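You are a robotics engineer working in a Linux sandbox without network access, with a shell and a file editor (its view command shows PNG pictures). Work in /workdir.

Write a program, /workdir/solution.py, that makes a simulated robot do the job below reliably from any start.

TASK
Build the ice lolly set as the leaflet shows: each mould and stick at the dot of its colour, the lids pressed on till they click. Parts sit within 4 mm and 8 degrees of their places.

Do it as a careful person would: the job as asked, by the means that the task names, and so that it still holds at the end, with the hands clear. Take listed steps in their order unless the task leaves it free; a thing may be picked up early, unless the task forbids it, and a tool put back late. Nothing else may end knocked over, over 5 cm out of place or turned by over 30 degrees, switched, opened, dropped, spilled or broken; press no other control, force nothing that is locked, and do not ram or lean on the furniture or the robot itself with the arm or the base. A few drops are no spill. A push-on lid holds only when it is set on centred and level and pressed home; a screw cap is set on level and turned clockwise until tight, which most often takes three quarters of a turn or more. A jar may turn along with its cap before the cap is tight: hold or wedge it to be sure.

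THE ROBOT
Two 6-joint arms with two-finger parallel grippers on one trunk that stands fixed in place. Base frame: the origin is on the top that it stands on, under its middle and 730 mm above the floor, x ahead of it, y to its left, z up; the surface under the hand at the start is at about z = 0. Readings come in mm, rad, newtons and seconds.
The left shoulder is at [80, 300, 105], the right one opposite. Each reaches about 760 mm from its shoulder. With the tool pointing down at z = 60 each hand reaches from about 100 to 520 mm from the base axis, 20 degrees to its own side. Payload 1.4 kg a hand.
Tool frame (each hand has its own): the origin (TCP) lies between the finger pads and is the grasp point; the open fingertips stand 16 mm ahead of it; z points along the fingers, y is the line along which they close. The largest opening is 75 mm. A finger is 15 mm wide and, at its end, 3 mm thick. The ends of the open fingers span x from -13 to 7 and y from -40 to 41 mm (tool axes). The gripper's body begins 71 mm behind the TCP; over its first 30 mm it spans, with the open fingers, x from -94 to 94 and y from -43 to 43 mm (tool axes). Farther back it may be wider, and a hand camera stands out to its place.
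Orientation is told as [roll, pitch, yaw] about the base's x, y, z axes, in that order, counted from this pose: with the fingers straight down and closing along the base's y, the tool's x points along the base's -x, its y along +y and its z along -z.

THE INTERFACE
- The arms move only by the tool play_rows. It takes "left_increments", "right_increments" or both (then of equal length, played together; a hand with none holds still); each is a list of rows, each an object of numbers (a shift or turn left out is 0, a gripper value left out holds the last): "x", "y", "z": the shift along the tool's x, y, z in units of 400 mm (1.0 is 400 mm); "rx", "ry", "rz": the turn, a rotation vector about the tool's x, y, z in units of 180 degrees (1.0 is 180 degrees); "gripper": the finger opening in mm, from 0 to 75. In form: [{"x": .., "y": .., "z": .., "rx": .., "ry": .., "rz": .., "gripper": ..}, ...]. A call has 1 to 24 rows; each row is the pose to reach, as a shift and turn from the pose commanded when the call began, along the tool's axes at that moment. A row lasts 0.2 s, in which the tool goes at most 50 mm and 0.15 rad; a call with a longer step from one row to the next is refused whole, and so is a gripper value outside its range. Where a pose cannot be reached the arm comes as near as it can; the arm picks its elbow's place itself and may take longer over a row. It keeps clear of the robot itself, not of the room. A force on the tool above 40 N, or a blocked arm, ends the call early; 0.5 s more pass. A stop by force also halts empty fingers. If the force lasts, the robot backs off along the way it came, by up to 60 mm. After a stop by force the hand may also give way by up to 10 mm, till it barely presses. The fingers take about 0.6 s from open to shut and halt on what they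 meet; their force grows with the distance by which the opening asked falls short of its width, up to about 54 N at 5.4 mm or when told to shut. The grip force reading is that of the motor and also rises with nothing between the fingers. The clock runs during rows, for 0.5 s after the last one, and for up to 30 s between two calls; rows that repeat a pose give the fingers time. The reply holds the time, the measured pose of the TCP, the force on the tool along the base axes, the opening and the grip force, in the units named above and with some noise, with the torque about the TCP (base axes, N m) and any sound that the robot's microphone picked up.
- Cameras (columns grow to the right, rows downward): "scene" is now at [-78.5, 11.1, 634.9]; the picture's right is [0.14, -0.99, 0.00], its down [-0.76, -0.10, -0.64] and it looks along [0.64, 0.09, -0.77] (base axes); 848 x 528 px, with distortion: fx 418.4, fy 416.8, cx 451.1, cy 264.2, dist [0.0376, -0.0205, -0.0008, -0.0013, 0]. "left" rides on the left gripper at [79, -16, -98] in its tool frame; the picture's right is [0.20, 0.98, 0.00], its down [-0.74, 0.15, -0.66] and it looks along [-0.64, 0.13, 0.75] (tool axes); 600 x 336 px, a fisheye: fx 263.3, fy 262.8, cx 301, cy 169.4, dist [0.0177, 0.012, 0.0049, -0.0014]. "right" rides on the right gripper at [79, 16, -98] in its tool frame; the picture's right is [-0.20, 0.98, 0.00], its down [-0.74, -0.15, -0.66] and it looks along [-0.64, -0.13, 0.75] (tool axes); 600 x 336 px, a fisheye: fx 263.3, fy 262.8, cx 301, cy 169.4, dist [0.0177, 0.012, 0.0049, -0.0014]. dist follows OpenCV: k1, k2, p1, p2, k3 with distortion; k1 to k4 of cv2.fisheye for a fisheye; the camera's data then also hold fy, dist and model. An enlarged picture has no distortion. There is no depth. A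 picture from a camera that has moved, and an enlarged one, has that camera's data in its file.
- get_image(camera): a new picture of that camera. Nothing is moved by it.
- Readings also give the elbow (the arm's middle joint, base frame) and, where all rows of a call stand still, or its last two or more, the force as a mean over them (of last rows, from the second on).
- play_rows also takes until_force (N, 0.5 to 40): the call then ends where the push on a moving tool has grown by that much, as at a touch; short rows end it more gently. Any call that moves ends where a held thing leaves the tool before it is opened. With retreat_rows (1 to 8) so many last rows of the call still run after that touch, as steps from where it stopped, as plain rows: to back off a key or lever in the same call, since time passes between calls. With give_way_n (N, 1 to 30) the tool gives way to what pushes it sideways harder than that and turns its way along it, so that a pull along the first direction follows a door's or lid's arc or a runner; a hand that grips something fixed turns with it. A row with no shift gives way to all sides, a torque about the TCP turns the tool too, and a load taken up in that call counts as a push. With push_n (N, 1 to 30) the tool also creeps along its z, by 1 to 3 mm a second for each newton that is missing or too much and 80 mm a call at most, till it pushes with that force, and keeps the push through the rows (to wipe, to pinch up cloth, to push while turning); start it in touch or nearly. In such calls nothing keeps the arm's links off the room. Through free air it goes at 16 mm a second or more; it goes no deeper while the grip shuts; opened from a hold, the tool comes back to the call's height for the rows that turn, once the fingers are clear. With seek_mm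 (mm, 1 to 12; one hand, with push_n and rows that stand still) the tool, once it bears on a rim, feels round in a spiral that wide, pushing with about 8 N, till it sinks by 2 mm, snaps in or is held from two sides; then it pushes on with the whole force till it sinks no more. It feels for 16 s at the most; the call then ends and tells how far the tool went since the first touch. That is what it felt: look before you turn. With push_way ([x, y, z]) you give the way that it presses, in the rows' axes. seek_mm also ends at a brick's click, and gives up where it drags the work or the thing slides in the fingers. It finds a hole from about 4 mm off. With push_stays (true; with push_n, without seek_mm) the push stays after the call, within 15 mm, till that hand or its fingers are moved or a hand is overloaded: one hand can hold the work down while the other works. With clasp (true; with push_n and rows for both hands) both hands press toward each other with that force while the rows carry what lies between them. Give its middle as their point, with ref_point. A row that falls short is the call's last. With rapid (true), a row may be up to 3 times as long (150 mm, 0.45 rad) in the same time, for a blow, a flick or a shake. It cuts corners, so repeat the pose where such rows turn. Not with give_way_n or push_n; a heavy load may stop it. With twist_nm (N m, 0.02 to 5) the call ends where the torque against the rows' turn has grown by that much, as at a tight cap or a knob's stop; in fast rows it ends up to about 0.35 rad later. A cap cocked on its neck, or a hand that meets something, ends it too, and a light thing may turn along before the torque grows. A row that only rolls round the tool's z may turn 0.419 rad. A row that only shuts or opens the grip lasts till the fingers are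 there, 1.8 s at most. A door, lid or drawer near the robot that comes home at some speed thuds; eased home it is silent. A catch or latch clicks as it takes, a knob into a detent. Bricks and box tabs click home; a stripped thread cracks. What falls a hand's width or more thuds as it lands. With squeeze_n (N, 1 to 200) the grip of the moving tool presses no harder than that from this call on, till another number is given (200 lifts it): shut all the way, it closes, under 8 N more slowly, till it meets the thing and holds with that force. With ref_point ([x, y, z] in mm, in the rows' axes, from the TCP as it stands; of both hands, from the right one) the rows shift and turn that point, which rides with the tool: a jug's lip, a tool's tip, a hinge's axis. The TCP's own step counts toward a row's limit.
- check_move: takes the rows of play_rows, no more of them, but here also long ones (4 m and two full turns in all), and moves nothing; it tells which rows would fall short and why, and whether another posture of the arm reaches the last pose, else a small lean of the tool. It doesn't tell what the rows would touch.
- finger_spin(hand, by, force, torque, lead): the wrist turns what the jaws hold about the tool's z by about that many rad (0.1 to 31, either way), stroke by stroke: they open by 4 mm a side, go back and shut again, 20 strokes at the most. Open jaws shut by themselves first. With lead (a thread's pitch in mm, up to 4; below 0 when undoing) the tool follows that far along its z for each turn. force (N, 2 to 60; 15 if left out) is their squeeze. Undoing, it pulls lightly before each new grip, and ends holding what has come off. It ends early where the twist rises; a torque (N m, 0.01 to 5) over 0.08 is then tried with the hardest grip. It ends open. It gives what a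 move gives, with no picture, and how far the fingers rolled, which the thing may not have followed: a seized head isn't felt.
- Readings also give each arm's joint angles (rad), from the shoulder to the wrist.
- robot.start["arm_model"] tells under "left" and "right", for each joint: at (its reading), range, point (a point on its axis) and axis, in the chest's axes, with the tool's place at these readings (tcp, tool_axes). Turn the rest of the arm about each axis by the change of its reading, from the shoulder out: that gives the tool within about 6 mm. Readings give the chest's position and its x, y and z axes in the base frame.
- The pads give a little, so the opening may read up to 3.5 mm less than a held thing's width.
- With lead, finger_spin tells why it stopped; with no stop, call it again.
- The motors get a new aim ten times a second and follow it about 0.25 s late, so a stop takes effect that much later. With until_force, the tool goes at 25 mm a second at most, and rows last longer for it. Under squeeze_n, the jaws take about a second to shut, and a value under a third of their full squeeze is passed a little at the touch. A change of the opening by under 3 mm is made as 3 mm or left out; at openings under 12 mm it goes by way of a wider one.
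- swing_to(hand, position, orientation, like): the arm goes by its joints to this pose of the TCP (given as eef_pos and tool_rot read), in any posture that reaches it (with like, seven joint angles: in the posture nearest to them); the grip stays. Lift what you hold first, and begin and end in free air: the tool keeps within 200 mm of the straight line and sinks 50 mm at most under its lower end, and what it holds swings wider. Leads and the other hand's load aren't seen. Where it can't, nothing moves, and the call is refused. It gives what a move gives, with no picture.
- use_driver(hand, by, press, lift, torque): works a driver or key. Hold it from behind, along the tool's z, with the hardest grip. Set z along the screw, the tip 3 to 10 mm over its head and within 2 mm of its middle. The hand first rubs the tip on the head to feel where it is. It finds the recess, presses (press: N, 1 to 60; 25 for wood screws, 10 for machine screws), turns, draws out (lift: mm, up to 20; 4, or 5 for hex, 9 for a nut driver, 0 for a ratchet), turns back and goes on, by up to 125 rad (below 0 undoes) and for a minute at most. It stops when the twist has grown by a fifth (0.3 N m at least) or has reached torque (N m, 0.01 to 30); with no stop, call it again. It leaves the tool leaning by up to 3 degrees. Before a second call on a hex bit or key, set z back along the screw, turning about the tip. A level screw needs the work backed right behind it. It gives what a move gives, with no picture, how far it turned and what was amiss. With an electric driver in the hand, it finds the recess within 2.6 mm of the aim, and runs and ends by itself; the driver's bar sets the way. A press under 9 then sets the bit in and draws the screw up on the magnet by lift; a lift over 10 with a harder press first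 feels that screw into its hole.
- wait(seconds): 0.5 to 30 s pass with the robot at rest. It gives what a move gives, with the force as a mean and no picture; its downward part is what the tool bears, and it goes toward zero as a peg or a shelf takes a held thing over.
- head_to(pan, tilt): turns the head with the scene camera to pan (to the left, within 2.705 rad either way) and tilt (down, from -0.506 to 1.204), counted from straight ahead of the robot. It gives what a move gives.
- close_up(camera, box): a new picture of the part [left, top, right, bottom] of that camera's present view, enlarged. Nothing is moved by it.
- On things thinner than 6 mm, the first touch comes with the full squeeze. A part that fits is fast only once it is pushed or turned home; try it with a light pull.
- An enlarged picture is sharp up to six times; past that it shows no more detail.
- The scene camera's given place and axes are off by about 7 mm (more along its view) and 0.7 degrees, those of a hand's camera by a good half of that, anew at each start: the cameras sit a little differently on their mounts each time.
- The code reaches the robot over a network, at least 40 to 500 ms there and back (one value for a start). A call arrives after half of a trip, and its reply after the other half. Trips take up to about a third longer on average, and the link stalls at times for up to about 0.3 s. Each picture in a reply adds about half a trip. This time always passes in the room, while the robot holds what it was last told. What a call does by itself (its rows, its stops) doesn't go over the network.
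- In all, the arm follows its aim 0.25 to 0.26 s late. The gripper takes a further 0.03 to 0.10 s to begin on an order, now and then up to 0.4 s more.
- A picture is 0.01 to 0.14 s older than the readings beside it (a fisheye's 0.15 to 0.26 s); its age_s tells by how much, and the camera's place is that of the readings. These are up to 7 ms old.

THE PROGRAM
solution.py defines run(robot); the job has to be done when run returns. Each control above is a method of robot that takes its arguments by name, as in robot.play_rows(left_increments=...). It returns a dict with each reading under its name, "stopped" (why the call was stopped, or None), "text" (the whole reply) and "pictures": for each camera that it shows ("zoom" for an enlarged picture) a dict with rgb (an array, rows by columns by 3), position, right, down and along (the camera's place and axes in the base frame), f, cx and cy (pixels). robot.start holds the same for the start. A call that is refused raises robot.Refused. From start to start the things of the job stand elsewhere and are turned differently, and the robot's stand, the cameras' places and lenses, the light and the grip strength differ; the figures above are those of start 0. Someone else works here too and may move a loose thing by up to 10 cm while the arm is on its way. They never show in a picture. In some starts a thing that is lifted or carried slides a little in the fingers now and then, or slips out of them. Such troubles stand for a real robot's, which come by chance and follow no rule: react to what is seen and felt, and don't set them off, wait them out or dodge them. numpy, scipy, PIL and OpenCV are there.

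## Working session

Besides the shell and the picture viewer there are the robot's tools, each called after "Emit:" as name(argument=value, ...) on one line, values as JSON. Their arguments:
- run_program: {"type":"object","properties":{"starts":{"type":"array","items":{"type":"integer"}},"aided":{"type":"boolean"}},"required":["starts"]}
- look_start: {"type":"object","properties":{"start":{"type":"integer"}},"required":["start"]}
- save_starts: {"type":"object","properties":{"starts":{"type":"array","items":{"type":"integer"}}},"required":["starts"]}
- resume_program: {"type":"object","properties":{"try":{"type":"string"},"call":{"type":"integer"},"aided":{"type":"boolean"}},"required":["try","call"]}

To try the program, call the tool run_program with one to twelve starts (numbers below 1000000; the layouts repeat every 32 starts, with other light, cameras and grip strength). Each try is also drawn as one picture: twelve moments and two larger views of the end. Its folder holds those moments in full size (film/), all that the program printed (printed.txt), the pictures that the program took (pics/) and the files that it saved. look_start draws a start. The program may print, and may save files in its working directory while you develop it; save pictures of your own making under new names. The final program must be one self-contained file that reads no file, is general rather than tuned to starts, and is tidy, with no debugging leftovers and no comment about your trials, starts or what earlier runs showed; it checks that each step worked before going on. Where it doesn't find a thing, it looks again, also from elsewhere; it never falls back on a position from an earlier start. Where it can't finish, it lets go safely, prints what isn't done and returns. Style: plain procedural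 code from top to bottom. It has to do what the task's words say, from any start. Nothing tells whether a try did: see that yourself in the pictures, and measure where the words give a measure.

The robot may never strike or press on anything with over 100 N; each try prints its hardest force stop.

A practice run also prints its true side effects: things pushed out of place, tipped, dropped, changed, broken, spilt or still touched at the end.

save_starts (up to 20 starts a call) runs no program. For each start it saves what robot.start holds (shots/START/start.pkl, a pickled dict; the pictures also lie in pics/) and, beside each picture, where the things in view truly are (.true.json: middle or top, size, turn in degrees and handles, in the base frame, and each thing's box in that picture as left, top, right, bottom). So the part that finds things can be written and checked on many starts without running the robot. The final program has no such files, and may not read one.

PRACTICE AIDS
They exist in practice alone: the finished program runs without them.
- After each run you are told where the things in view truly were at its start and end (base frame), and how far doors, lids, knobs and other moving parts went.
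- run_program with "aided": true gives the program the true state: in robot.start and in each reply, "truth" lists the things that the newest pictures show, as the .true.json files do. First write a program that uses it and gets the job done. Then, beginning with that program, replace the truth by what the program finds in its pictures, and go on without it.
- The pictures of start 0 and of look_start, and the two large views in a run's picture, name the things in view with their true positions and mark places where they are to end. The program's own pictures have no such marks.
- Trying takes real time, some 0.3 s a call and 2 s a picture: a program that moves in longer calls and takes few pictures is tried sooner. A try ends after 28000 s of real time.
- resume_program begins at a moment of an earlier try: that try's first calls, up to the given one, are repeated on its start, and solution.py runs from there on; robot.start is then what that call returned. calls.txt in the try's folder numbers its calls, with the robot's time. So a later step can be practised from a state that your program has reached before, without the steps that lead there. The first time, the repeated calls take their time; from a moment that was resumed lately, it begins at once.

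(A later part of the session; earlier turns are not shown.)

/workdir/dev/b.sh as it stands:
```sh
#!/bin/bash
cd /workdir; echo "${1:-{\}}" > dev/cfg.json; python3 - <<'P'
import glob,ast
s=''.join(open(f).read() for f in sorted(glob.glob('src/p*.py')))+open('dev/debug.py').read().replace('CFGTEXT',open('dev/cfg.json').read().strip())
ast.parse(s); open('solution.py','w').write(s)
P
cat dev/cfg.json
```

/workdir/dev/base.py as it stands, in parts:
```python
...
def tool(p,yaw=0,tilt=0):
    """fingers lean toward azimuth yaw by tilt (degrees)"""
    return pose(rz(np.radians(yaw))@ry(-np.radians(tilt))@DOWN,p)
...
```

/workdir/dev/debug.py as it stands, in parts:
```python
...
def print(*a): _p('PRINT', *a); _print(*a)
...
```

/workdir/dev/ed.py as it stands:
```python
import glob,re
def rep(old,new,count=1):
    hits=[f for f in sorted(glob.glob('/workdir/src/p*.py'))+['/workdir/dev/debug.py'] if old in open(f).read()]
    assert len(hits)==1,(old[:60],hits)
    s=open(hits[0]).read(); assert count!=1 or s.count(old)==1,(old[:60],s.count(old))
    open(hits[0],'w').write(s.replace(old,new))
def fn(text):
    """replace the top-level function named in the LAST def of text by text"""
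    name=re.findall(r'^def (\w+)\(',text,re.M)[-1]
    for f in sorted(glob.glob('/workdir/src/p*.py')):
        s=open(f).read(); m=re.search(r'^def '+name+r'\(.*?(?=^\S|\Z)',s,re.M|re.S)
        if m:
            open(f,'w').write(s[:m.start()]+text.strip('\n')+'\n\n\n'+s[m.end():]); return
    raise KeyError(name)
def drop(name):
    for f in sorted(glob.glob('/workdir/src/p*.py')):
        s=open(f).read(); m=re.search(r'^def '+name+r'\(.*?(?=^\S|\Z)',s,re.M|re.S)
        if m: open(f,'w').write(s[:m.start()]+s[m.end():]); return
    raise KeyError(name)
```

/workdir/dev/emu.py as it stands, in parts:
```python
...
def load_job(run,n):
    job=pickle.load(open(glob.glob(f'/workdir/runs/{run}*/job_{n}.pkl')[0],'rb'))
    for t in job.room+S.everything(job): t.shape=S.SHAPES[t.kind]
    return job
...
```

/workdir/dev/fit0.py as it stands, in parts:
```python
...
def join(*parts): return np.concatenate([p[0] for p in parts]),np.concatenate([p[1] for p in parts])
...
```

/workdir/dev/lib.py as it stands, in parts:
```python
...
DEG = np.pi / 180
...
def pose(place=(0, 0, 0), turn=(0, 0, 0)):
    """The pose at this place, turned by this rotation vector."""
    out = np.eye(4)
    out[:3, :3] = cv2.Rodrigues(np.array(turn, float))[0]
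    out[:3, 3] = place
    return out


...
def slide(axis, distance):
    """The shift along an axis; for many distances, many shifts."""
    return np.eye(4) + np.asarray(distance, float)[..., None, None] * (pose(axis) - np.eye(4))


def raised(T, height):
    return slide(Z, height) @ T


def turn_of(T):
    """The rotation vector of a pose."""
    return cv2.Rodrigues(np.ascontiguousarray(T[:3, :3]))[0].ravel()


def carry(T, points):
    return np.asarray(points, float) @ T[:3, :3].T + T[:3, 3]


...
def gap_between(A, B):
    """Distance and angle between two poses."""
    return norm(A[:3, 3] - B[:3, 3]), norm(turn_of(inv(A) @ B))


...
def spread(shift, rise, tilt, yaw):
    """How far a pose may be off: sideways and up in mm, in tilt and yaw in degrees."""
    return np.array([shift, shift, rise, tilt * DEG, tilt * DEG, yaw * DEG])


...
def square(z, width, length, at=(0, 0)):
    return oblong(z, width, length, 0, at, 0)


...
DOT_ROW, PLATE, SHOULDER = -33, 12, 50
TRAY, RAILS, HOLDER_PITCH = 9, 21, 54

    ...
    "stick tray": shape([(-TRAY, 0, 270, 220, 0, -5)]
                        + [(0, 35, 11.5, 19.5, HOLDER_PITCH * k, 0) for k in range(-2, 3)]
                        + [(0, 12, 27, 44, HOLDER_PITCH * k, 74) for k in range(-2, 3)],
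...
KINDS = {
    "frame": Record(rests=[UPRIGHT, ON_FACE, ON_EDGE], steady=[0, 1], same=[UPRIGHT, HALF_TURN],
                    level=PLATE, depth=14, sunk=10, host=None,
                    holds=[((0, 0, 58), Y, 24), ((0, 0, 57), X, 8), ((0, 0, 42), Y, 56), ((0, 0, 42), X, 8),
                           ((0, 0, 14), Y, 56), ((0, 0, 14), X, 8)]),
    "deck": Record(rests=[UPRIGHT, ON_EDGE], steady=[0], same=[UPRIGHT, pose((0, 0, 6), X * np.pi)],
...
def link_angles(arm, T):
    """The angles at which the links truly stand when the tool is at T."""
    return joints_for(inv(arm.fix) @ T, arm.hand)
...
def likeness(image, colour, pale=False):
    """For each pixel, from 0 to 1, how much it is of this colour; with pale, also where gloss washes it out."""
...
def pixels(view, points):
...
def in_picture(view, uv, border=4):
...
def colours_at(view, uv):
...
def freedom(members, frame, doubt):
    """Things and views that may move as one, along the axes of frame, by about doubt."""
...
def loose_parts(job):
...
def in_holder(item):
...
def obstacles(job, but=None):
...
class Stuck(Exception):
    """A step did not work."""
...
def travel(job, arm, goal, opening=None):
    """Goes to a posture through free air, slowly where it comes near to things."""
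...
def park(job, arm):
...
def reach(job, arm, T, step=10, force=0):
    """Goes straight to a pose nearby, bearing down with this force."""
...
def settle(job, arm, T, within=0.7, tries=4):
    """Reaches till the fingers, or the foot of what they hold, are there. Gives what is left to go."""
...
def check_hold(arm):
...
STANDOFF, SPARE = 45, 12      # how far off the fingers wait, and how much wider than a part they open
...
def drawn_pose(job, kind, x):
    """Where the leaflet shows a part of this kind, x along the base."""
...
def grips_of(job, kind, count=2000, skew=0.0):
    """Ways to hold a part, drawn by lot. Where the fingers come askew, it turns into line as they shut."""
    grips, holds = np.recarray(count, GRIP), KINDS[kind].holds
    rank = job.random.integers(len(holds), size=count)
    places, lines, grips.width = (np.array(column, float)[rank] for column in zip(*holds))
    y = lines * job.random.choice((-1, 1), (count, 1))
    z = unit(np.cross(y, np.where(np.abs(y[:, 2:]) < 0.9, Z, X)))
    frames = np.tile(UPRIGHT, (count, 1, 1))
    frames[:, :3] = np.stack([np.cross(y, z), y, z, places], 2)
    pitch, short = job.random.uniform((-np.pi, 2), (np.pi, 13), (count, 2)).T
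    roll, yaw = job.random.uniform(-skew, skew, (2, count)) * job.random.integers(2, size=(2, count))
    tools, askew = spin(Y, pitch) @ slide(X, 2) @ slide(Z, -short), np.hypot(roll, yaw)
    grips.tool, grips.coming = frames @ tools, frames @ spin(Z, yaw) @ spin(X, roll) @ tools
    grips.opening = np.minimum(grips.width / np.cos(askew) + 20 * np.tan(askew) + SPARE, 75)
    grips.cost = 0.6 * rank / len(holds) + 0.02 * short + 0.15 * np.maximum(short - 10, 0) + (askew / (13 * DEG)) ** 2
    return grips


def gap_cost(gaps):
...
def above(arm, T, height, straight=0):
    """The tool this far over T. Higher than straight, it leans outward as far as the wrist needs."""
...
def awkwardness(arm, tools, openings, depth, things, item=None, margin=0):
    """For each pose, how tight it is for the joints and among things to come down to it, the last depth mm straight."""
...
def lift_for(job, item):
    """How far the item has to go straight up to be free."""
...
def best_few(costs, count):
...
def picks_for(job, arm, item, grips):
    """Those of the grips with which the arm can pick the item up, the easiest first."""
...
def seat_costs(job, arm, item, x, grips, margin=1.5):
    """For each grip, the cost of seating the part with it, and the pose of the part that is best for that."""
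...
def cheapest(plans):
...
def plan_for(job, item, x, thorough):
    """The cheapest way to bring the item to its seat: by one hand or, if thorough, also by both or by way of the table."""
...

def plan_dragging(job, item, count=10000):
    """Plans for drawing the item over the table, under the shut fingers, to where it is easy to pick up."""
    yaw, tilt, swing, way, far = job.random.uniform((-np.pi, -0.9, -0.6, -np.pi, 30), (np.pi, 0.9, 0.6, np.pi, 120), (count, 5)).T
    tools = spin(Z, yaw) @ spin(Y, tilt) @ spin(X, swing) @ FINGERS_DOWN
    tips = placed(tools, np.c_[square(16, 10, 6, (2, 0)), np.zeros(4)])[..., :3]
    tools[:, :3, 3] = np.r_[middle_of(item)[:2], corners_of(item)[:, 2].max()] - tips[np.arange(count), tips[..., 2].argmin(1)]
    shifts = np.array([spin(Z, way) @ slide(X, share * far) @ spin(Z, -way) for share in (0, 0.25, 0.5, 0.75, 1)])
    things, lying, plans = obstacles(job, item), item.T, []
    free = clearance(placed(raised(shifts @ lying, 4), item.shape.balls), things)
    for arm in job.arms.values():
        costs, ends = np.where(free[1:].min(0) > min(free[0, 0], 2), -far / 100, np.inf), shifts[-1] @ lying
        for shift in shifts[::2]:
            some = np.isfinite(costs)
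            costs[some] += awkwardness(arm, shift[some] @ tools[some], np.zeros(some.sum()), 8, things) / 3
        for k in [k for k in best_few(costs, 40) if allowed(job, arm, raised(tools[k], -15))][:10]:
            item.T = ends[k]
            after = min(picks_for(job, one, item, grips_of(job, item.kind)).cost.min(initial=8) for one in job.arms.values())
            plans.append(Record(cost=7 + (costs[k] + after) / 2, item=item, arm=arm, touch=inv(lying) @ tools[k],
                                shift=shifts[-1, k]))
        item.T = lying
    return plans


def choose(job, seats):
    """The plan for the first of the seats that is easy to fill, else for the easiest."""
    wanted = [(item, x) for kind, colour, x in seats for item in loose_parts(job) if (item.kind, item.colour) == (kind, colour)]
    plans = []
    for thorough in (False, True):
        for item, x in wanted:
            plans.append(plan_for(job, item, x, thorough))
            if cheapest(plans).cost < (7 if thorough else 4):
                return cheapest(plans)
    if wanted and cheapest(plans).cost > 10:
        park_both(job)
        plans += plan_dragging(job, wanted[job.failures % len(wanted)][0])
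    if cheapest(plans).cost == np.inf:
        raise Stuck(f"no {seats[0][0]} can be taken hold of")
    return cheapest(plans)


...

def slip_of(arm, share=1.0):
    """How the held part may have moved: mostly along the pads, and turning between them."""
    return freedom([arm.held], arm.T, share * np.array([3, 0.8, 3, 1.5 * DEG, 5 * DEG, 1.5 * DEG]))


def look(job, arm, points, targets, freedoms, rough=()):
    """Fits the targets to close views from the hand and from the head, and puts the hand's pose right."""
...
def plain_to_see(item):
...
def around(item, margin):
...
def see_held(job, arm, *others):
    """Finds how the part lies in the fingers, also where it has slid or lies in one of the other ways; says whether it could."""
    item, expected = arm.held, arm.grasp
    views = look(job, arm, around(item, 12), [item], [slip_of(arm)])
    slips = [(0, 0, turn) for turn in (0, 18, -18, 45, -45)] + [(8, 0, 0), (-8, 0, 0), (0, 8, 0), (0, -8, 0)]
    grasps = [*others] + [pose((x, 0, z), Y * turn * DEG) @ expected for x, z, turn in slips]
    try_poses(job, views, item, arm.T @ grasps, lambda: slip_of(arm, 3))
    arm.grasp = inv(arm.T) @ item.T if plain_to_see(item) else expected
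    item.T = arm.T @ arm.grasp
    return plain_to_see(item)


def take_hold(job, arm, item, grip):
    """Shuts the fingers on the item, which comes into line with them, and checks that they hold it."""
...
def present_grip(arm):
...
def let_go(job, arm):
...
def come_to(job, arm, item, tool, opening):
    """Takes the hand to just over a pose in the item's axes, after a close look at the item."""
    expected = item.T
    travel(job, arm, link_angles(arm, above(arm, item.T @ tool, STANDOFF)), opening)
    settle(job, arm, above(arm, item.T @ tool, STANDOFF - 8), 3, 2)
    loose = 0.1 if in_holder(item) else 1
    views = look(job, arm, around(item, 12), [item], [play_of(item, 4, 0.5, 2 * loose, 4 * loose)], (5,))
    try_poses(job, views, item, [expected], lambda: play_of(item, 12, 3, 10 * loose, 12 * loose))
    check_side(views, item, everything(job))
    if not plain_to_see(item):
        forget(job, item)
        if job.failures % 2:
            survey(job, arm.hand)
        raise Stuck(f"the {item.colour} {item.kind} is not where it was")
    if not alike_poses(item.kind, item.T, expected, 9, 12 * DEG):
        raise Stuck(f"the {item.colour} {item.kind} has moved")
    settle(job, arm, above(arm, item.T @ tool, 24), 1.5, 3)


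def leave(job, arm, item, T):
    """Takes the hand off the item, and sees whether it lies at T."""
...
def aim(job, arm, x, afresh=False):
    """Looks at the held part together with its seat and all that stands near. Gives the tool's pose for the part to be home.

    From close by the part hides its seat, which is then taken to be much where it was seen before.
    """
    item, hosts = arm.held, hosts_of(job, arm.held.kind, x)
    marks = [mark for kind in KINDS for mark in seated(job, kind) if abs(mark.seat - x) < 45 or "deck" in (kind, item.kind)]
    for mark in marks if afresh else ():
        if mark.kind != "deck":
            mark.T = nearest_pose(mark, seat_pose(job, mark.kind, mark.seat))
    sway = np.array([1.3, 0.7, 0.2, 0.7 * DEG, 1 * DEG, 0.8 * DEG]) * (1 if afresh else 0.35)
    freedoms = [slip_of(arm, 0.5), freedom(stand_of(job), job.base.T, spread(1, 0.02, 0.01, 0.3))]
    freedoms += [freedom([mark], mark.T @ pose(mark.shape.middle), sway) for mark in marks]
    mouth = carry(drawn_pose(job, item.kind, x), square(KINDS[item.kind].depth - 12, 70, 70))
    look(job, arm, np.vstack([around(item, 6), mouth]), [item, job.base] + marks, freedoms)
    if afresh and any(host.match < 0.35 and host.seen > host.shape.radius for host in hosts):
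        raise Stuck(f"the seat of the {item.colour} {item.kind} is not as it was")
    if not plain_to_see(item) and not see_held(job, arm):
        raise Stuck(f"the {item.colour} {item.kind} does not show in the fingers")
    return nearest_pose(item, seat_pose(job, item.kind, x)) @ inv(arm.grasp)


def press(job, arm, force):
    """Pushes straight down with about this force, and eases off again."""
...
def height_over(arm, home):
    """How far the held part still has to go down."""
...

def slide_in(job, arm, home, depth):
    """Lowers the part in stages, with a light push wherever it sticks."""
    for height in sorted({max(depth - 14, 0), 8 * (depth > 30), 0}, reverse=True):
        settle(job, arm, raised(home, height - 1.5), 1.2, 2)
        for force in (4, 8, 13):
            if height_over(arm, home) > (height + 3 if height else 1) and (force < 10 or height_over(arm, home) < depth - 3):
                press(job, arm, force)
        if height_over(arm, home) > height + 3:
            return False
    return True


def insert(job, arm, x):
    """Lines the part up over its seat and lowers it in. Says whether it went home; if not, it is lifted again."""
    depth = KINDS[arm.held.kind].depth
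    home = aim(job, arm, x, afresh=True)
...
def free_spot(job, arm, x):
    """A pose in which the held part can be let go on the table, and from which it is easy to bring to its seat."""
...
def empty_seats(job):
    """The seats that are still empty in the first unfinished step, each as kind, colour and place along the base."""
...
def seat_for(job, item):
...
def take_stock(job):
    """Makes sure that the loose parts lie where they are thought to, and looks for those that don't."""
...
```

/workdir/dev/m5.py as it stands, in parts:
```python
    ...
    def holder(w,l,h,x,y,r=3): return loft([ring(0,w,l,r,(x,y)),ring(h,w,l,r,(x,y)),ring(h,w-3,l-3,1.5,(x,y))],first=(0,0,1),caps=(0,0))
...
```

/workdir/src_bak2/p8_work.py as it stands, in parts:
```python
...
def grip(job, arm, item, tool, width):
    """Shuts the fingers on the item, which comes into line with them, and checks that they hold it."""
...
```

```bash
cd /workdir/dev; cat > e1.py <<'EOF'
from ed import *
fn('''
def slip_of(arm, share=1.0):
    """How the held part may have moved: mostly along the pads, and turning between them. A thin one lies flat on them."""
    tilt = (0.25 if arm.width < 11 else 1.5) * DEG
    return freedom([arm.held], arm.T, share * np.array([3, 0.8, 3, tilt, 5 * DEG, tilt]))
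''')
rep('''    """Finds how the part lies in the fingers, also where it has slid or lies in one of the other ways; says whether it could."""''',
    '''    """Finds how the part lies in the fingers, also where it has slid or lies in one of the other ways."""''')
rep('''    item.T = arm.T @ arm.grasp
    return plain_to_see(item)
''','''    item.T = arm.T @ arm.grasp
    return views
''')
rep('''    if not plain_to_see(item) and not see_held(job, arm):
''','''    if not plain_to_see(item):
        see_held(job, arm)
    if not plain_to_see(item):
''')
fn('''
def foot_shows(view, item):
    uv = pixels(view, carry(item.T, np.outer(range(6, 20), Z)))
    return (likeness(colours_at(view, uv[None]), item.colour, pale=True) * in_picture(view, uv)).mean() > 0.5


def pick(job, arm, item, grip):
    come_to(job, arm, item, grip.coming, grip.opening)
    lying, lift, may_jam = item.T, lift_for(job, item) + 4, in_holder(item)
    if norm(settle(job, arm, lying @ grip.coming, 1.1, 4)) > 5:
        raise Stuck(f"something is in the way of the {item.colour} {item.kind}")
    take_hold(job, arm, item, grip)
    T = pose(np.clip((lying - arm.T @ arm.grasp)[:3, 3], -2, 2)) @ arm.T
    reach(job, arm, above(arm, T, max(lift, STANDOFF), lift), 7)
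    check_hold(arm)
    views = see_held(job, arm, inv(grip.coming) @ grip.tool @ arm.grasp)
    if may_jam and item.match < 0.85 and not any(foot_shows(view, item) for view in views):
        settle(job, arm, T, 1.5, 2)
        let_go(job, arm)
        leave(job, arm, item, lying)
        raise Stuck(f"the {item.colour} stick jams in its holder and lifts the tray")
''')
fn('''
def slide_in(job, arm, home, depth):
    """Lowers the part in stages, with a light push wherever it sticks. A stick that binds in its slot is left to slide home."""
    for height in [*range(depth - 14, 3, -13), 0]:
        settle(job, arm, raised(home, height - 1.5), 1.2, 2)
        if arm.held.kind == "stick" and height + 3 < height_over(arm, home) < depth - 11:
            reach(job, arm, raised(home, height_over(arm, home)))
            return True
        for force in (4, 8, 13):
            if height_over(arm, home) > (height + 3 if height else 1) and (force < 10 or height_over(arm, home) < depth - 3):
                press(job, arm, force)
        if height_over(arm, home) > height + 3:
            return False
    return True
''')
EOF
python3 e1.py; cat > exp_jam.py <<'EOF'
def experiment(job):
    take_stock(job)
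    item=[t for t in loose_parts(job) if (t.kind,t.colour)==('stick','purple')][0]
    arm=job.arms['right']; park(job,job.arms['left'])
    for bias in [0,-1.5,1.5]*4:
        picks=picks_for(job,arm,item,grips_of(job,'stick',4000)); costs=picks.cost+seat_costs(job,arm,item,60,picks)[0]; grip=picks[costs.argmin()]
        try: come_to(job,arm,item,grip.coming,grip.opening)
        except Stuck as e: print(e); park(job,arm); take_stock(job); continue
        lying=item.T; settle(job,arm,lying@grip.coming,1.1,4); take_hold(job,arm,item,grip)
        T = pose(np.clip((lying - arm.T @ arm.grasp)[:3, 3], -2, 2)) @ arm.T
        reach(job,arm,pose((bias,0,30))@T,7)
        views=see_held(job,arm)
        sh=[]
        for v in views:
            uv=pixels(v,carry(item.T,np.outer(range(16,28),Z))); sh.append((likeness(colours_at(v,uv[None]),'purple',pale=True)*in_picture(v,uv)).mean())
        print('TRIAL',bias,'shows',np.round(np.array(sh)*100),'match',round(item.match,2),'foot off',(item.T-lying)[:3,3],'turn',np.degrees(turn_of(item.T@inv(lying))))
        settle(job,arm,T,1.5,2); let_go(job,arm); leave(job,arm,item,lying); park(job,arm); take_stock(job)
EOF
./b.sh '{"resume":"/workdir/runs/044_start81/job_546.pkl","exp":"/workdir/dev/exp_jam.py","keep":1}'; ls ../runs/044_start82/job_6*
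```

```text
{"resume":"/workdir/runs/044_start81/job_546.pkl","exp":"/workdir/dev/exp_jam.py","keep":1}
../runs/044_start82/job_637.pkl
../runs/044_start82/job_661.pkl
../runs/044_start82/job_694.pkl
```

Emit:
resume_program(try="044_start81", call=546)

```text
start 81: the program ran to its end; ended at 1172 s after 265 calls; force stops 0; side effects: none; picture: runs/045_start81/film.png
truly, at the start (base frame, mm): lolly stand base middle [382.0, 9.0, 13.0], turned -93.0 degrees; end frame middle [409.0, -317.0, 43.0], turned 5.0 degrees; end frame middle [474.0, -312.0, 43.0], turned 5.0 degrees; mould deck middle [371.0, -224.0, 24.0], turned 5.0 degrees; lolly mould middle [390.0, 368.0, 47.0], turned 0.0 degrees; lolly stick middle [443.0, 294.0, 58.0], turned 0.0 degrees; lolly mould middle [589.0, 383.0, 11.0], turned 35.0 degrees; lolly stick middle [337.0, 294.0, 58.0], turned 0.0 degrees; lolly mould middle [336.0, 368.0, 47.0], turned 0.0 degrees; lolly stick middle [499.0, 294.0, 58.0], turned 0.0 degrees; lolly mould middle [440.0, 431.0, 38.0], turned -156.0 degrees; lolly stick middle [391.0, 294.0, 58.0], turned 0.0 degrees; lolly mould middle [282.0, 434.0, 38.0], turned 69.0 degrees; lolly stick middle [283.0, 294.0, 58.0], turned 0.0 degrees; lolly filler middle [308.0, -293.0, 41.0], turned -85.0 degrees; drip lid middle [336.0, 216.0, 17.0], turned 0.0 degrees
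truly, at the end (base frame, mm): lolly stand base middle [382.0, 9.0, 13.0], turned -93.0 degrees; end frame middle [376.0, -123.0, 46.0], turned 87.0 degrees; end frame middle [388.0, 141.0, 46.0], turned 87.0 degrees; mould deck middle [382.0, 9.0, 65.0], turned -93.0 degrees; lolly mould middle [387.0, 108.0, 50.0], turned -93.0 degrees; lolly stick middle [442.0, 291.0, 58.0], turned -2.0 degrees; lolly mould middle [385.0, 68.0, 50.0], turned -93.0 degrees; lolly stick middle [333.0, 295.0, 58.0], turned -2.0 degrees; lolly mould middle [383.0, 28.0, 50.0], turned -93.0 degrees; lolly stick middle [496.0, 290.0, 58.0], turned -2.0 degrees; lolly mould middle [381.0, -12.0, 50.0], turned 87.0 degrees; lolly stick middle [388.0, 293.0, 58.0], turned -2.0 degrees; lolly mould middle [379.0, -51.0, 50.0], turned -93.0 degrees; lolly stick middle [278.0, 298.0, 58.0], turned -4.0 degrees; lolly filler middle [308.0, -293.0, 41.0], turned -85.0 degrees; drip lid middle [381.0, -12.0, 89.0], turned -93.0 degrees
TRIAL 0 shows [0. 8.] match 0.55 foot off [ -4.9 -11.7  10.9] turn [-2.9  1.2  0.2]
TRIAL -1.5 shows [100. 100.] match 0.85 foot off [-2.  -0.9 33.6] turn [-0.2  0.3 -2.4]
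TRIAL 1.5 shows [100. 100.] match 0.92 foot off [ 2.2  1.7 30.9] turn [ 0.1  0.  -1.8]
TRIAL 0 shows [100. 100.] match 0.87 foot off [ 0.9  0.8 30. ] turn [-0.  -0.2 -1.6]
TRIAL -1.5 shows [100. 100.] match 0.92 foot off [-1.1 -1.5 27. ] turn [-0.7 -0.3 -0. ]
TRIAL 1.5 shows [100. 100.] match 0.82 foot off [-1.2 -3.4 32.4] turn [-0.5  0.5  0.1]
TRIAL 0 shows [ 99. 100.] match 0.81 foot off [-0.  -1.7 30.9] turn [-0.4  0.1 -0.3]
TRIAL -1.5 shows [100. 100.] match 0.89 foot off [-0.6 -0.5 28.4] turn [-0.3 -0.  -0. ]
TRIAL 1.5 shows [0. 0.] match 0.51 foot off [ -6.5 -11.3  17. ] turn [-2.7  1.5  0.2]
TRIAL 0 shows [100. 100.] match 0.91 foot off [ 0.5  0.4 32.6] turn [-0.3 -0.1 -2.3]
TRIAL -1.5 shows [ 99. 100.] match 0.91 foot off [-0.5 -0.3 28.5] turn [-0.1 -0.4 -2. ]
TRIAL 1.5 shows [ 99. 100.] match 0.91 foot off [ 0.4 -0.9 26.1] turn [-1.2  0.6 -1.6]
seated 13 calls 811 real 594
```

```bash
cd /workdir; grep "look come_to\|look see_held\|TRIAL" runs/045_start81/log.txt | cut -c1-200
```

```text
[554 761s 357r]   look come_to hand [-1.3 -2.1 -2.5 -0.1 -0.2  0.2] | [-0.3 -0.2 -0.  -0.   0.1 -0.2] | stick 0.73/258
[560 768s 363r]   look see_held hand [-0.8 -0.9 -1.1 -0.2  0.  -0. ] | [-1.   0.2 -0.5  0.   1.  -0. ] | stick 0.53/339
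[560 768s 364r] PRINT TRIAL 0 shows [0. 8.] match 0.55 foot off [ -4.9 -11.7  10.9] turn [-2.9  1.2  0.2]
[575 795s 379r]   look come_to hand [-1.  -3.2 -1.2 -0.2 -0.4  0.6] | [ 0.4  0.6 -0.3  0.1  0.2 -1.2] | stick 0.80/262
[585 807s 385r]   look see_held hand [-2.  -0.9 -0.9 -0.2 -0.  -0. ] | [-2.  -0.1 -1.  -0.2  0.   0.3] | stick 0.71/305
[585 807s 385r] PRINT TRIAL -1.5 shows [100. 100.] match 0.85 foot off [-2.  -0.9 33.6] turn [-0.2  0.3 -2.4]
[599 832s 399r]   look come_to hand [-1.6 -2.3 -3.4 -0.2 -0.4  0.2] | [ 0.3  0.4 -0.   0.   0.3 -0.2] | stick 0.87/260
[607 841s 405r]   look see_held hand [-0.1 -1.7 -1.6  0.   0.1  0. ] | [-1.2 -0.4  1.9  0.2  0.1 -0.1] | stick 0.74/303
[607 841s 405r] PRINT TRIAL 1.5 shows [100. 100.] match 0.92 foot off [ 2.2  1.7 30.9] turn [ 0.1  0.  -1.8]
[621 867s 419r]   look come_to hand [-2.1 -2.8 -2.6 -0.1 -0.6 -0.2] | [ 0.5  0.4 -0.1  0.   0.3  0.2] | stick 0.86/249
[627 874s 424r]   look see_held hand [ 0.6 -2.  -1.3  0.   0.1  0. ] | [-1.5 -0.4  1.8  0.1  0.1 -0.1] | stick 0.72/292
[627 874s 424r] PRINT TRIAL 0 shows [100. 100.] match 0.87 foot off [ 0.9  0.8 30. ] turn [-0.  -0.2 -1.6]
[641 900s 438r]   look come_to hand [-0.8 -0.6 -2.4 -0.1 -0.2  0. ] | [-0.  -0.   0.1  0.   0.2  0.1] | stick 0.89/257
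[649 909s 444r]   look see_held hand [-0.7 -2.  -3.  -0.3  0.2 -0. ] | [-2.3  0.2  0.6  0.2  0.3 -0.3] | stick 0.92/293
[649 909s 444r] PRINT TRIAL -1.5 shows [100. 100.] match 0.92 foot off [-1.1 -1.5 27. ] turn [-0.7 -0.3 -0. ]
[663 934s 458r]   look come_to hand [-2.1 -3.8 -1.9 -0.1  0.4  0.5] | [-1.1  0.6 -0.3 -0.1 -0.2 -0.9] | stick 0.63/258
[674 947s 466r]   look see_held hand [-0.5 -0.2  1.1 -0.1 -0.1 -0. ] | [ 0.2 -0.1 -2.1 -0.2  0.2  0.3] | stick 0.82/284
[674 947s 466r] PRINT TRIAL 1.5 shows [100. 100.] match 0.82 foot off [-1.2 -3.4 32.4] turn [-0.5  0.5  0.1]
[688 972s 480r]   look come_to hand [-1.1 -3.9 -1.1 -0.2 -0.   1.2] | [-0.1  0.9 -0.4  0.   0.  -2.3] | stick 0.88/260
[697 984s 487r]   look see_held hand [-0.3 -2.4 -3.4 -0.2  0.   0.1] | [-2.9 -0.8  0.5  0.2 -0.   0.2] | stick 0.81/286
[697 984s 487r] PRINT TRIAL 0 shows [ 99. 100.] match 0.81 foot off [-0.  -1.7 30.9] turn [-0.4  0.1 -0.3]
[712 1010s 497r]   look come_to hand [-1.3 -1.2 -3.4 -0.2 -0.5  0.6] | [ 0.2 -0.3  0.1  0.1  0.3 -1. ] | stick 0.86/262
[718 1018s 501r]   look see_held hand [ 0.5 -1.3 -1.   0.   0.2  0. ] | [-1.1  0.1  1.3  0.2  0.2 -0.3] | stick 0.89/281
[718 1018s 501r] PRINT TRIAL -1.5 shows [100. 100.] match 0.89 foot off [-0.6 -0.5 28.4] turn [-0.3 -0.  -0. ]
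[732 1043s 515r]   look come_to hand [-1.2 -3.6 -1.7 -0.2 -0.3  0.4] | [ 0.6  0.8 -0.3  0.   0.2 -0.9] | stick 0.68/264
[740 1053s 522r]   look see_held hand [-1.7 -0.6 -0.4 -0.1  0.1 -0. ] | [-1.2  0.2 -2.5 -0.1  1.2  0. ] | stick 0.49/330
[740 1053s 522r] PRINT TRIAL 1.5 shows [0. 0.] match 0.51 foot off [ -6.5 -11.3  17. ] turn [-2.7  1.5  0.2]
[754 1079s 537r]   look come_to hand [-1.8 -1.8 -2.5 -0.2 -0.4  0.7] | [-0.1 -0.2 -0.   0.1  0.2 -1.3] | stick 0.88/255
[760 1086s 542r]   look see_held hand [ 0.  -0.9 -1.2 -0.   0.1 -0.1] | [-1.2  0.2  1.   0.1  0.3 -0.1] | stick 0.76/305
[760 1086s 542r] PRINT TRIAL 0 shows [100. 100.] match 0.91 foot off [ 0.5  0.4 32.6] turn [-0.3 -0.1 -2.3]
[774 1112s 557r]   look come_to hand [-1.2 -2.3 -2.2 -0.1 -0.3  0.3] | [ 0.4  0.4 -0.1  0.1  0.2 -0.5] | stick 0.88/254
[781 1121s 563r]   look see_held hand [-0.6 -1.2 -1.   0.   0.1  0. ] | [-2.  -0.1  0.   0.2  0.3 -0.2] | stick 0.74/271
[781 1121s 563r] PRINT TRIAL -1.5 shows [ 99. 100.] match 0.91 foot off [-0.5 -0.3 28.5] turn [-0.1 -0.4 -2. ]
[795 1145s 578r]   look come_to hand [-1.  -2.6 -1.6 -0.1  0.5  1.1] | [-1.5  0.5 -0.2 -0.1 -0.3 -2. ] | stick 0.88/266
[802 1156s 585r]   look see_held hand [-0.8 -1.9 -1.6 -0.1 -0.1  0. ] | [-2.5 -0.6  1.3  0.1  0.3  0.2] | stick 0.72/272
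[802 1156s 585r] PRINT TRIAL 1.5 shows [ 99. 100.] match 0.91 foot off [ 0.4 -0.9 26.1] turn [-1.2  0.6 -1.6]
```

```bash
cd /workdir/dev; cat > e2.py <<'EOF'
from ed import *
fn('''
def slip_of(arm, share=1.0):
    """How the held part may have moved: mostly along the pads, and turning between them. A thin one lies flat on them."""
    tilt = (0.15 if arm.width < 11 else 1.5 * share) * DEG
    return freedom([arm.held], arm.T, (3 * share, 0.8 * share, 3 * share, tilt, 5 * share * DEG, tilt))
''')
EOF
python3 e2.py; sed -i 's/for bias in \[0,-1.5,1.5\]\*4/for bias in [2.5,-2,2.5,2.5]*4/; s/pose((bias,0,30))/pose((0,bias,30))/' exp_jam.py; ./b.sh '{"resume":"/workdir/runs/044_start81/job_546.pkl","exp":"/workdir/dev/exp_jam.py"}'
```

```text
{"resume":"/workdir/runs/044_start81/job_546.pkl","exp":"/workdir/dev/exp_jam.py"}
```

Emit:
resume_program(try="044_start81", call=546)

```text
start 81: the program ran to its end; ended at 1330 s after 361 calls; force stops 0; side effects: none; picture: runs/046_start81/film.png
truly, at the start (base frame, mm): lolly stand base middle [382.0, 9.0, 13.0], turned -93.0 degrees; end frame middle [409.0, -317.0, 43.0], turned 5.0 degrees; end frame middle [474.0, -312.0, 43.0], turned 5.0 degrees; mould deck middle [371.0, -224.0, 24.0], turned 5.0 degrees; lolly mould middle [390.0, 368.0, 47.0], turned 0.0 degrees; lolly stick middle [443.0, 294.0, 58.0], turned 0.0 degrees; lolly mould middle [589.0, 383.0, 11.0], turned 35.0 degrees; lolly stick middle [337.0, 294.0, 58.0], turned 0.0 degrees; lolly mould middle [336.0, 368.0, 47.0], turned 0.0 degrees; lolly stick middle [499.0, 294.0, 58.0], turned 0.0 degrees; lolly mould middle [440.0, 431.0, 38.0], turned -156.0 degrees; lolly stick middle [391.0, 294.0, 58.0], turned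 0.0 degrees; lolly mould middle [282.0, 434.0, 38.0], turned 69.0 degrees; lolly stick middle [283.0, 294.0, 58.0], turned 0.0 degrees; lolly filler middle [308.0, -293.0, 41.0], turned -85.0 degrees; drip lid middle [336.0, 216.0, 17.0], turned 0.0 degrees
truly, at the end (base frame, mm): lolly stand base middle [382.0, 9.0, 13.0], turned -93.0 degrees; end frame middle [376.0, -123.0, 46.0], turned 87.0 degrees; end frame middle [388.0, 141.0, 46.0], turned 87.0 degrees; mould deck middle [382.0, 9.0, 65.0], turned -93.0 degrees; lolly mould middle [387.0, 108.0, 50.0], turned -93.0 degrees; lolly stick middle [446.0, 314.0, 58.0], turned -5.0 degrees; lolly mould middle [385.0, 68.0, 50.0], turned -93.0 degrees; lolly stick middle [337.0, 324.0, 58.0], turned -5.0 degrees; lolly mould middle [383.0, 28.0, 50.0], turned -93.0 degrees; lolly stick middle [498.0, 309.0, 58.0], turned -5.0 degrees; lolly mould middle [381.0, -12.0, 50.0], turned 87.0 degrees; lolly stick middle [391.0, 319.0, 58.0], turned -5.0 degrees; lolly mould middle [379.0, -51.0, 50.0], turned -93.0 degrees; lolly stick middle [285.0, 328.0, 58.0], turned -5.0 degrees; lolly filler middle [308.0, -293.0, 41.0], turned -85.0 degrees; drip lid middle [381.0, -12.0, 89.0], turned -93.0 degrees
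TRIAL 2.5 shows [ 9. 28.] match 0.55 foot off [ -3.7 -10.   15.3] turn [-2.9  1.  -0.4]
TRIAL -2 shows [100. 100.] match 0.86 foot off [-1.6 -2.7 33.1] turn [ 0.  -0.   0.2]
TRIAL 2.5 shows [100. 100.] match 0.86 foot off [ 0.8  1.8 29.4] turn [-0.3  0.   0. ]
TRIAL 2.5 shows [100. 100.] match 0.82 foot off [-0.2 -0.3 32.2] turn [-1.3  0.2  0. ]
TRIAL 2.5 shows [100. 100.] match 0.91 foot off [ 1.8  2.4 24.8] turn [-0.3  0.6  0. ]
TRIAL -2 shows [100. 100.] match 0.95 foot off [-0.7 -1.4 30. ] turn [ 0.   0.1 -0.1]
TRIAL 2.5 shows [100. 100.] match 0.9 foot off [-0.3 -0.2 29.3] turn [-0.9  0.4  0. ]
TRIAL 2.5 shows [100. 100.] match 0.9 foot off [ 1.7  2.5 34.9] turn [ 0.  -0.4  0. ]
TRIAL 2.5 shows [100.  99.] match 0.89 foot off [-2.1 -3.3 28. ] turn [-1.9  0.5 -0.1]
TRIAL -2 shows [100. 100.] match 0.82 foot off [ -4.6 -10.6  21.1] turn [-2.8  0.8 -0. ]
TRIAL 2.5 shows [100. 100.] match 0.92 foot off [-0.9 -0.1 25.4] turn [-0.8  0.1 -0.4]
TRIAL 2.5 shows [100.  99.] match 0.79 foot off [ 1.6  3.2 28.5] turn [-0.8 -0.  -0. ]
TRIAL 2.5 shows [100. 100.] match 0.93 foot off [ 0.2  2.3 31.2] turn [-0.2  0.1 -0.2]
TRIAL -2 shows [100.  99.] match 0.78 foot off [-1.2 -3.4 32.2] turn [-0.8  0.   0. ]
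TRIAL 2.5 shows [100. 100.] match 0.83 foot off [-0.8 -0.9 28.5] turn [-1.   0.5 -0.1]
TRIAL 2.5 shows [100. 100.] match 0.88 foot off [ 0.3  2.8 33.6] turn [ 0.2 -0.1  0.2]
seated 13 calls 907 real 369
```

```bash
cd /workdir/dev; grep -n "def nearest_pose" -A8 ../src/p*.py; grep -n "def put_at_rest" -A14 ../src/p*.py; grep -n "def loose_parts" -A22 ../src/p*.py; grep -n "def forget" -A22 ../src/p*.py; cat ../src/p1*.py | sed -n 1,100p
```

```text
../src/p5_survey.py:287:def nearest_pose(item, T):
../src/p5_survey.py-288-    """Of the poses in which the item looks as at T, the one that is least turned from its own."""
../src/p5_survey.py-289-    return min(T @ KINDS[item.kind].same, key=lambda other: gap_between(other, item.T)[1])
../src/p5_survey.py-290-
../src/p5_survey.py-291-
../src/p5_survey.py-292-def upright_frame(item):
../src/p5_survey.py-293-    return pose(middle_of(item))
../src/p5_survey.py-294-
../src/p5_survey.py-295-
../src/p5_survey.py:184:def put_at_rest(job, item):
../src/p5_survey.py-185-    """A loose part that very nearly rests in one of its usual ways is taken to do so exactly."""
../src/p5_survey.py-186-    if norm(lean_of(item)) < 7 * DEG and abs(corners_of(item)[:, 2].min() - level_under(job, item)) < 5:
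../src/p5_survey.py-187-        item.T = levelled(item)
../src/p5_survey.py-188-        item.T = raised(item.T, level_under(job, item) - corners_of(item)[:, 2].min())
../src/p5_survey.py-189-
../src/p5_survey.py-190-
../src/p5_survey.py-191-def put_on_its_level(job, view, item):
../src/p5_survey.py-192-    """Sets an item that lies low on a tray if the line of sight meets one, else on the table."""
../src/p5_survey.py-193-    if corners_of(item)[:, 2].min() < 34:
../src/p5_survey.py-194-        bring_down(view, item, TRAY)
../src/p5_survey.py-195-        bring_down(view, item, level_under(job, item))
../src/p5_survey.py-196-        put_at_rest(job, item)
../src/p5_survey.py-197-
../src/p5_survey.py-198-
../src/p5_survey.py:7:def loose_parts(job):
../src/p5_survey.py-8-    return [item for item in job.parts if item.seat is None]
../src/p5_survey.py-9-
../src/p5_survey.py-10-
../src/p5_survey.py-11-def forget(job, item):
../src/p5_survey.py-12-    job.parts = [other for other in job.parts if other is not item]
../src/p5_survey.py-13-
../src/p5_survey.py-14-
../src/p5_survey.py-15-def everything(job):
../src/p5_survey.py-16-    return job.fixtures + [job.base] + job.parts
../src/p5_survey.py-17-
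../src/p5_survey.py-18-
../src/p5_survey.py-19-def outlines(view, item):
../src/p5_survey.py-20-    """The convex pieces of the item's silhouette."""
../src/p5_survey.py-21-    lumps = [carry(inv(view.T) @ item.T, lump) for lump in item.shape.lumps]
../src/p5_survey.py-22-    return [cv2.convexHull(project(view, lump).astype(np.float32))[:, 0] for lump in lumps if lump[:, 2].min() > 10]
../src/p5_survey.py-23-
../src/p5_survey.py-24-
../src/p5_survey.py-25-def painted(pieces, size, scale=1.0, corner=0):
../src/p5_survey.py-26-    canvas = np.zeros(size, np.uint8)
../src/p5_survey.py-27-    for piece in pieces:
../src/p5_survey.py-28-        cv2.fillConvexPoly(canvas, np.int32(16 * np.clip((piece + 0.5) * scale - 0.5 - corner, -9999, 9999)), 1, shift=4)
../src/p5_survey.py-29-    return canvas
../src/p5_survey.py:11:def forget(job, item):
../src/p5_survey.py-12-    job.parts = [other for other in job.parts if other is not item]
../src/p5_survey.py-13-
../src/p5_survey.py-14-
../src/p5_survey.py-15-def everything(job):
../src/p5_survey.py-16-    return job.fixtures + [job.base] + job.parts
../src/p5_survey.py-17-
../src/p5_survey.py-18-
../src/p5_survey.py-19-def outlines(view, item):
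../src/p5_survey.py-20-    """The convex pieces of the item's silhouette."""
../src/p5_survey.py-21-    lumps = [carry(inv(view.T) @ item.T, lump) for lump in item.shape.lumps]
../src/p5_survey.py-22-    return [cv2.convexHull(project(view, lump).astype(np.float32))[:, 0] for lump in lumps if lump[:, 2].min() > 10]
../src/p5_survey.py-23-
../src/p5_survey.py-24-
../src/p5_survey.py-25-def painted(pieces, size, scale=1.0, corner=0):
../src/p5_survey.py-26-    canvas = np.zeros(size, np.uint8)
../src/p5_survey.py-27-    for piece in pieces:
../src/p5_survey.py-28-        cv2.fillConvexPoly(canvas, np.int32(16 * np.clip((piece + 0.5) * scale - 0.5 - corner, -9999, 9999)), 1, shift=4)
../src/p5_survey.py-29-    return canvas
../src/p5_survey.py-30-
../src/p5_survey.py-31-
../src/p5_survey.py-32-def covered(view, things, size, scale=1.0):
../src/p5_survey.py-33-    return painted([piece for item in things for piece in outlines(view, item)], size, scale)
--
../src/p5_survey.py:346:def forget_the_gone(job):
../src/p5_survey.py-347-    """Forgets each loose part whose colour no longer shows where it lay."""
../src/p5_survey.py-348-    view = wide_view(job, "scene")
../src/p5_survey.py-349-    for item in loose_parts(job):
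../src/p5_survey.py-350-        if colour_share(view, item, everything(job)) < 0.3:
../src/p5_survey.py-351-            forget(job, item)
../src/p5_survey.py-352-
../src/p5_survey.py-353-
../src/p5_survey.py-354-def on_table(job, place):
../src/p5_survey.py-355-    """Whether the place is within the arms' reach and this side of the walls and the leaflet."""
../src/p5_survey.py-356-    solid = [item for item in job.room + job.fixtures if item.kind in ("wall", "leaflet")]
../src/p5_survey.py-357-    return norm(np.abs(place[:2]) - (60, 300)) < 750 and clearance(np.r_[place, 0][None], solid) > -25
../src/p5_survey.py-358-
../src/p5_survey.py-359-
../src/p5_survey.py-360-def survey(job, camera):
../src/p5_survey.py-361-    """Looks for the parts that are not yet known: first for the plain ones, as these hide others."""
../src/p5_survey.py-362-    wide, zooms = wide_view(job, camera), []
../src/p5_survey.py-363-    middle = at_height(wide, np.array(wide.image.shape[1::-1]) / 2, 0)
../src/p5_survey.py-364-    for surely, colour in product((True, False, False), WANTED):
../src/p5_survey.py-365-        tried = []
../src/p5_survey.py-366-        while missing(job, colour):
../src/p5_survey.py-367-            weights, _ = evidence(wide, colour, everything(job), middle, grain=0.01)
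../src/p5_survey.py-368-            patches = [points for points in blobs(wide, weights > 0.3, 25, 90, 30000) if on_table(job, points[0])
"""Builds the ice lolly set: end frames, deck, moulds, lids, sticks and filler, in the leaflet's order.

Every thing has a small shape model whose edges are fitted to the pictures. The stand's base also
serves to calibrate the scene camera and both arms. Lengths are in mm, angles in rad, and a pose is
a 4 x 4 matrix in the robot's base frame.
"""
from contextlib import suppress
from itertools import product
from types import SimpleNamespace as Record

import cv2
import numpy as np
from numpy.linalg import inv, norm
from scipy.optimize import least_squares

# ---------------------------------------------------------------- poses

DEG = np.pi / 180
X, Y, Z = np.eye(3)


def pose(place=(0, 0, 0), turn=(0, 0, 0)):
    """The pose at this place, turned by this rotation vector."""
    out = np.eye(4)
    out[:3, :3] = cv2.Rodrigues(np.array(turn, float))[0]
    out[:3, 3] = place
    return out


def spin(axis, angle):
    """The turn about an axis; for many angles, many turns."""
    cross = np.zeros((4, 4))
    cross[:3, :3] = np.cross(np.eye(3), axis)
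    angle = np.asarray(angle, float)[..., None, None]
    return np.eye(4) + np.sin(angle) * cross + (1 - np.cos(angle)) * (cross @ cross)


def slide(axis, distance):
    """The shift along an axis; for many distances, many shifts."""
    return np.eye(4) + np.asarray(distance, float)[..., None, None] * (pose(axis) - np.eye(4))


def raised(T, height):
    return slide(Z, height) @ T


def turn_of(T):
    """The rotation vector of a pose."""
    return cv2.Rodrigues(np.ascontiguousarray(T[:3, :3]))[0].ravel()


def carry(T, points):
    return np.asarray(points, float) @ T[:3, :3].T + T[:3, 3]


def placed(T, balls):
    """Balls (x, y, z, radius) carried to a pose, or to each of many."""
    places = balls[:, :3] @ np.swapaxes(T[..., :3, :3], -1, -2) + T[..., None, :3, 3]
    return np.concatenate([places, np.broadcast_to(balls[:, 3:], places.shape[:-1] + (1,))], -1)


def unit(v):
    return v / (norm(v, axis=-1, keepdims=True) + 1e-12)


def nudge(frame, step):
    """The motion that shifts and turns by the six numbers of step, along the axes of frame."""
    return frame @ pose(step[:3], step[3:]) @ inv(frame)


def offset(frame, motion):
    """The six numbers of a motion along the axes of frame: the inverse of nudge."""
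    local = inv(frame) @ motion @ frame
    return np.r_[local[:3, 3], turn_of(local)]


def blend(A, B, share):
    """The pose at this share of the straight way from A to B."""
    out = A @ pose(turn=turn_of(inv(A) @ B) * share)
    out[:3, 3] = A[:3, 3] + (B[:3, 3] - A[:3, 3]) * share
    return out


def gap_between(A, B):
    """Distance and angle between two poses."""
    return norm(A[:3, 3] - B[:3, 3]), norm(turn_of(inv(A) @ B))


def heading(v):
    return np.arctan2(v[..., 1], v[..., 0])


def spread(shift, rise, tilt, yaw):
    """How far a pose may be off: sideways and up in mm, in tilt and yaw in degrees."""
    return np.array([shift, shift, rise, tilt * DEG, tilt * DEG, yaw * DEG])
```

```bash
cd /workdir/dev; cat > e3.py <<'EOF'
from ed import *
rep('TRAY, RAILS, HOLDER_PITCH = 9, 21, 54','TRAY, RAILS, HOLDER, HOLDER_PITCH = 9, 21, 35, 54')
rep('[(0, 35, 11.5, 19.5, HOLDER_PITCH * k, 0)','[(0, HOLDER, 11.5, 19.5, HOLDER_PITCH * k, 0)')
rep('''    grips.cost = 0.6 * rank / len(holds) + 0.02 * short + 0.15 * np.maximum(short - 10, 0) + (askew / (13 * DEG)) ** 2
''','''    grips.cost = 0.6 * rank / len(holds) + 0.02 * short + 0.15 * np.maximum(short - 10, 0) + (askew / (13 * DEG)) ** 2
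    if kind == "stick":     # held by its flat faces, it has no give and binds easily
        grips.cost += 3 * (grips.width < 11)
''')
rep('''def plan_dragging(''','''def empty_holders(job):
    """The poses in which a stick would stand in the holders that are free."""
    trays = [item for item in job.fixtures if item.kind == "stick tray"]
    poses = [tray.T @ slide(X, HOLDER_PITCH * k) for tray in trays for k in range(-2, 3)]
    return [T for T in poses if not any(in_holder(item) and gap_between(item.T, T)[0] < 20 for item in job.parts)]


def plan_by_holder(job, item, x, arm, grips):
    """The cheapest plan for standing a stick in an empty holder, where a new grip can take it on to its seat."""
    lying, plans = item.T, []
    for T in empty_holders(job) if item.kind == "stick" else ():
        item.T = T
        onward = min(plan_for(job, item, x, False).cost, 7) + item.shifts
        for goal in T @ KINDS["stick"].same:
            costs = grips.cost + awkwardness(arm, goal @ grips.tool, grips.width + 9, HOLDER + 20, obstacles(job, item), item)
            plans += [Record(cost=costs[k] / 2 + onward, item=item, x=None, arm=arm, grip=grips[k], meeting=None, holder=goal)
                      for k in best_few(costs, 1)]
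    item.T = lying
    return cheapest(plans)


def plan_dragging(''')
rep('''            plans.append(plan_for(job, item, x, thorough))
            if cheapest''','''            plans.append(plan_for(job, item, x, thorough))
            if in_holder(item) and plans[-1].cost > 4:
                plans += [plan_by_holder(job, item, x, arm, picks_for(job, arm, item, grips_of(job, "stick", 6000)))
                          for arm in job.arms.values()]
            if cheapest''')
fn('''
def put_in_holder(job, arm, T):
    """Stands the held stick in the holder at T."""
    item, tray = arm.held, next(tray for tray in job.fixtures if tray.kind == "stick tray")
    place, marks = inv(tray.T) @ T, [tray] + list(filter(in_holder, job.parts))
    travel(job, arm, link_angles(arm, raised(T @ inv(arm.grasp), HOLDER + 20)))
    for height in (HOLDER + 14, HOLDER + 5):
        settle(job, arm, raised(tray.T @ place @ inv(arm.grasp), height), 1.2, 3)
        look(job, arm, np.vstack([around(item, 6), carry(T, square(0, 120, 60))]), [item] + marks,
             [slip_of(arm, 0.5), freedom(marks, T, spread(2, 0.01, 0.002, 1))])
    if not plain_to_see(item) or tray.match < 0.5:
        raise Stuck(f"the {item.colour} stick does not show over its holder")
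    home = tray.T @ place @ inv(arm.grasp)
    settle(job, arm, raised(home, HOLDER + 2), 0.9, 7)
    if not slide_in(job, arm, home, HOLDER):
        reach(job, arm, raised(home, HOLDER + 20), 7)
        raise Stuck(f"the {item.colour} stick does not go into the holder")
    let_go(job, arm)
    leave(job, arm, item, tray.T @ place)


def put_down(job, arm):
    """Sets the held part on a free spot of the table, or a stick in a holder if it can."""
    item, x = arm.held, seat_for(job, arm.held)
    plan = plan_by_holder(job, item, x, arm, present_grip(arm))
    if plan.cost < np.inf and job.failures < 7:
        return put_in_holder(job, arm, plan.holder)
    T = free_spot(job, arm, x)
    travel(job, arm, link_angles(arm, above(arm, T @ inv(arm.grasp), STANDOFF)))
    settle(job, arm, raised(T @ inv(arm.grasp), 6), 1.5, 3)
    settle(job, arm, raised(T @ inv(arm.grasp), -2), 1, 3)
    let_go(job, arm)
    leave(job, arm, item, T)
''')
EOF
python3 e3.py; cat > z5.py <<'EOF'
from emu import *
for run,n in (('044_start78',589),('044_start80',594),('044_start71',562),('044_start69',592),('044_start81',546),('044_start83',534),('044_start76',524)):
    job=load_job(run,n); out=[]; t0=time.time()
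    while S.empty_seats(job)[0][0]=='stick':
        p=S.choose(job,S.empty_seats(job))
        out.append(f'{p.item.colour[:3]} {p.arm.hand[0]}{p.grip.width:.0f} t{np.degrees(np.arccos(-p.grip.tool[2,2])):.0f} {p.cost:.1f}')
        if hasattr(p,'holder'): p.item.T=p.holder; p.item.shifts+=1; out[-1]+=f' ->{p.holder[0,3]:.0f}'
        else: p.item.seat=p.x; p.item.T=S.drawn_pose(job,'stick',p.x)
    print(run,' | '.join(out),f'{time.time()-t0:.0f}s')
EOF
python3 z5.py
```

```text
044_start78 yel l24 t35 1.6 | pur l24 t12 2.0 ->396 | pur l24 t42 1.6 | red l24 t33 1.6 | ora l24 t32 1.5 | gre l24 t36 1.6 6s
044_start80 yel l24 t38 1.4 | pur l24 t6 2.0 ->356 | pur l24 t31 1.3 | red l24 t34 1.5 | ora l24 t23 1.8 | gre l24 t35 1.8 6s
044_start71 yel l24 t48 1.9 | pur l24 t11 2.6 ->376 | pur l24 t48 2.2 | red l24 t38 2.3 | ora l24 t38 2.0 | gre l24 t45 1.9 5s
044_start69 yel l24 t42 1.9 | pur l24 t14 2.6 ->385 | pur l24 t46 2.2 | red l24 t35 2.6 | ora l24 t39 2.0 | gre l24 t45 2.1 5s
044_start81 yel l24 t44 1.8 | pur l24 t15 2.2 ->387 | pur l24 t41 2.0 | red l24 t37 2.1 | ora l24 t40 1.9 | gre l24 t45 2.2 4s
044_start83 yel l24 t40 1.6 | pur l24 t11 2.1 ->394 | pur l24 t44 1.8 | red l24 t35 1.7 | ora l24 t31 1.6 | gre l24 t31 1.6 5s
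044_start76 yel l24 t41 1.5 | pur l24 t13 2.1 ->383 | pur l24 t39 1.6 | red l24 t34 1.6 | ora l24 t30 1.7 | gre l24 t40 1.7 5s
```

```bash
cd /workdir/dev; ./b.sh '{"resume":"/workdir/runs/044_start81/job_546.pkl"}'
```

```text
{"resume":"/workdir/runs/044_start81/job_546.pkl"}
```

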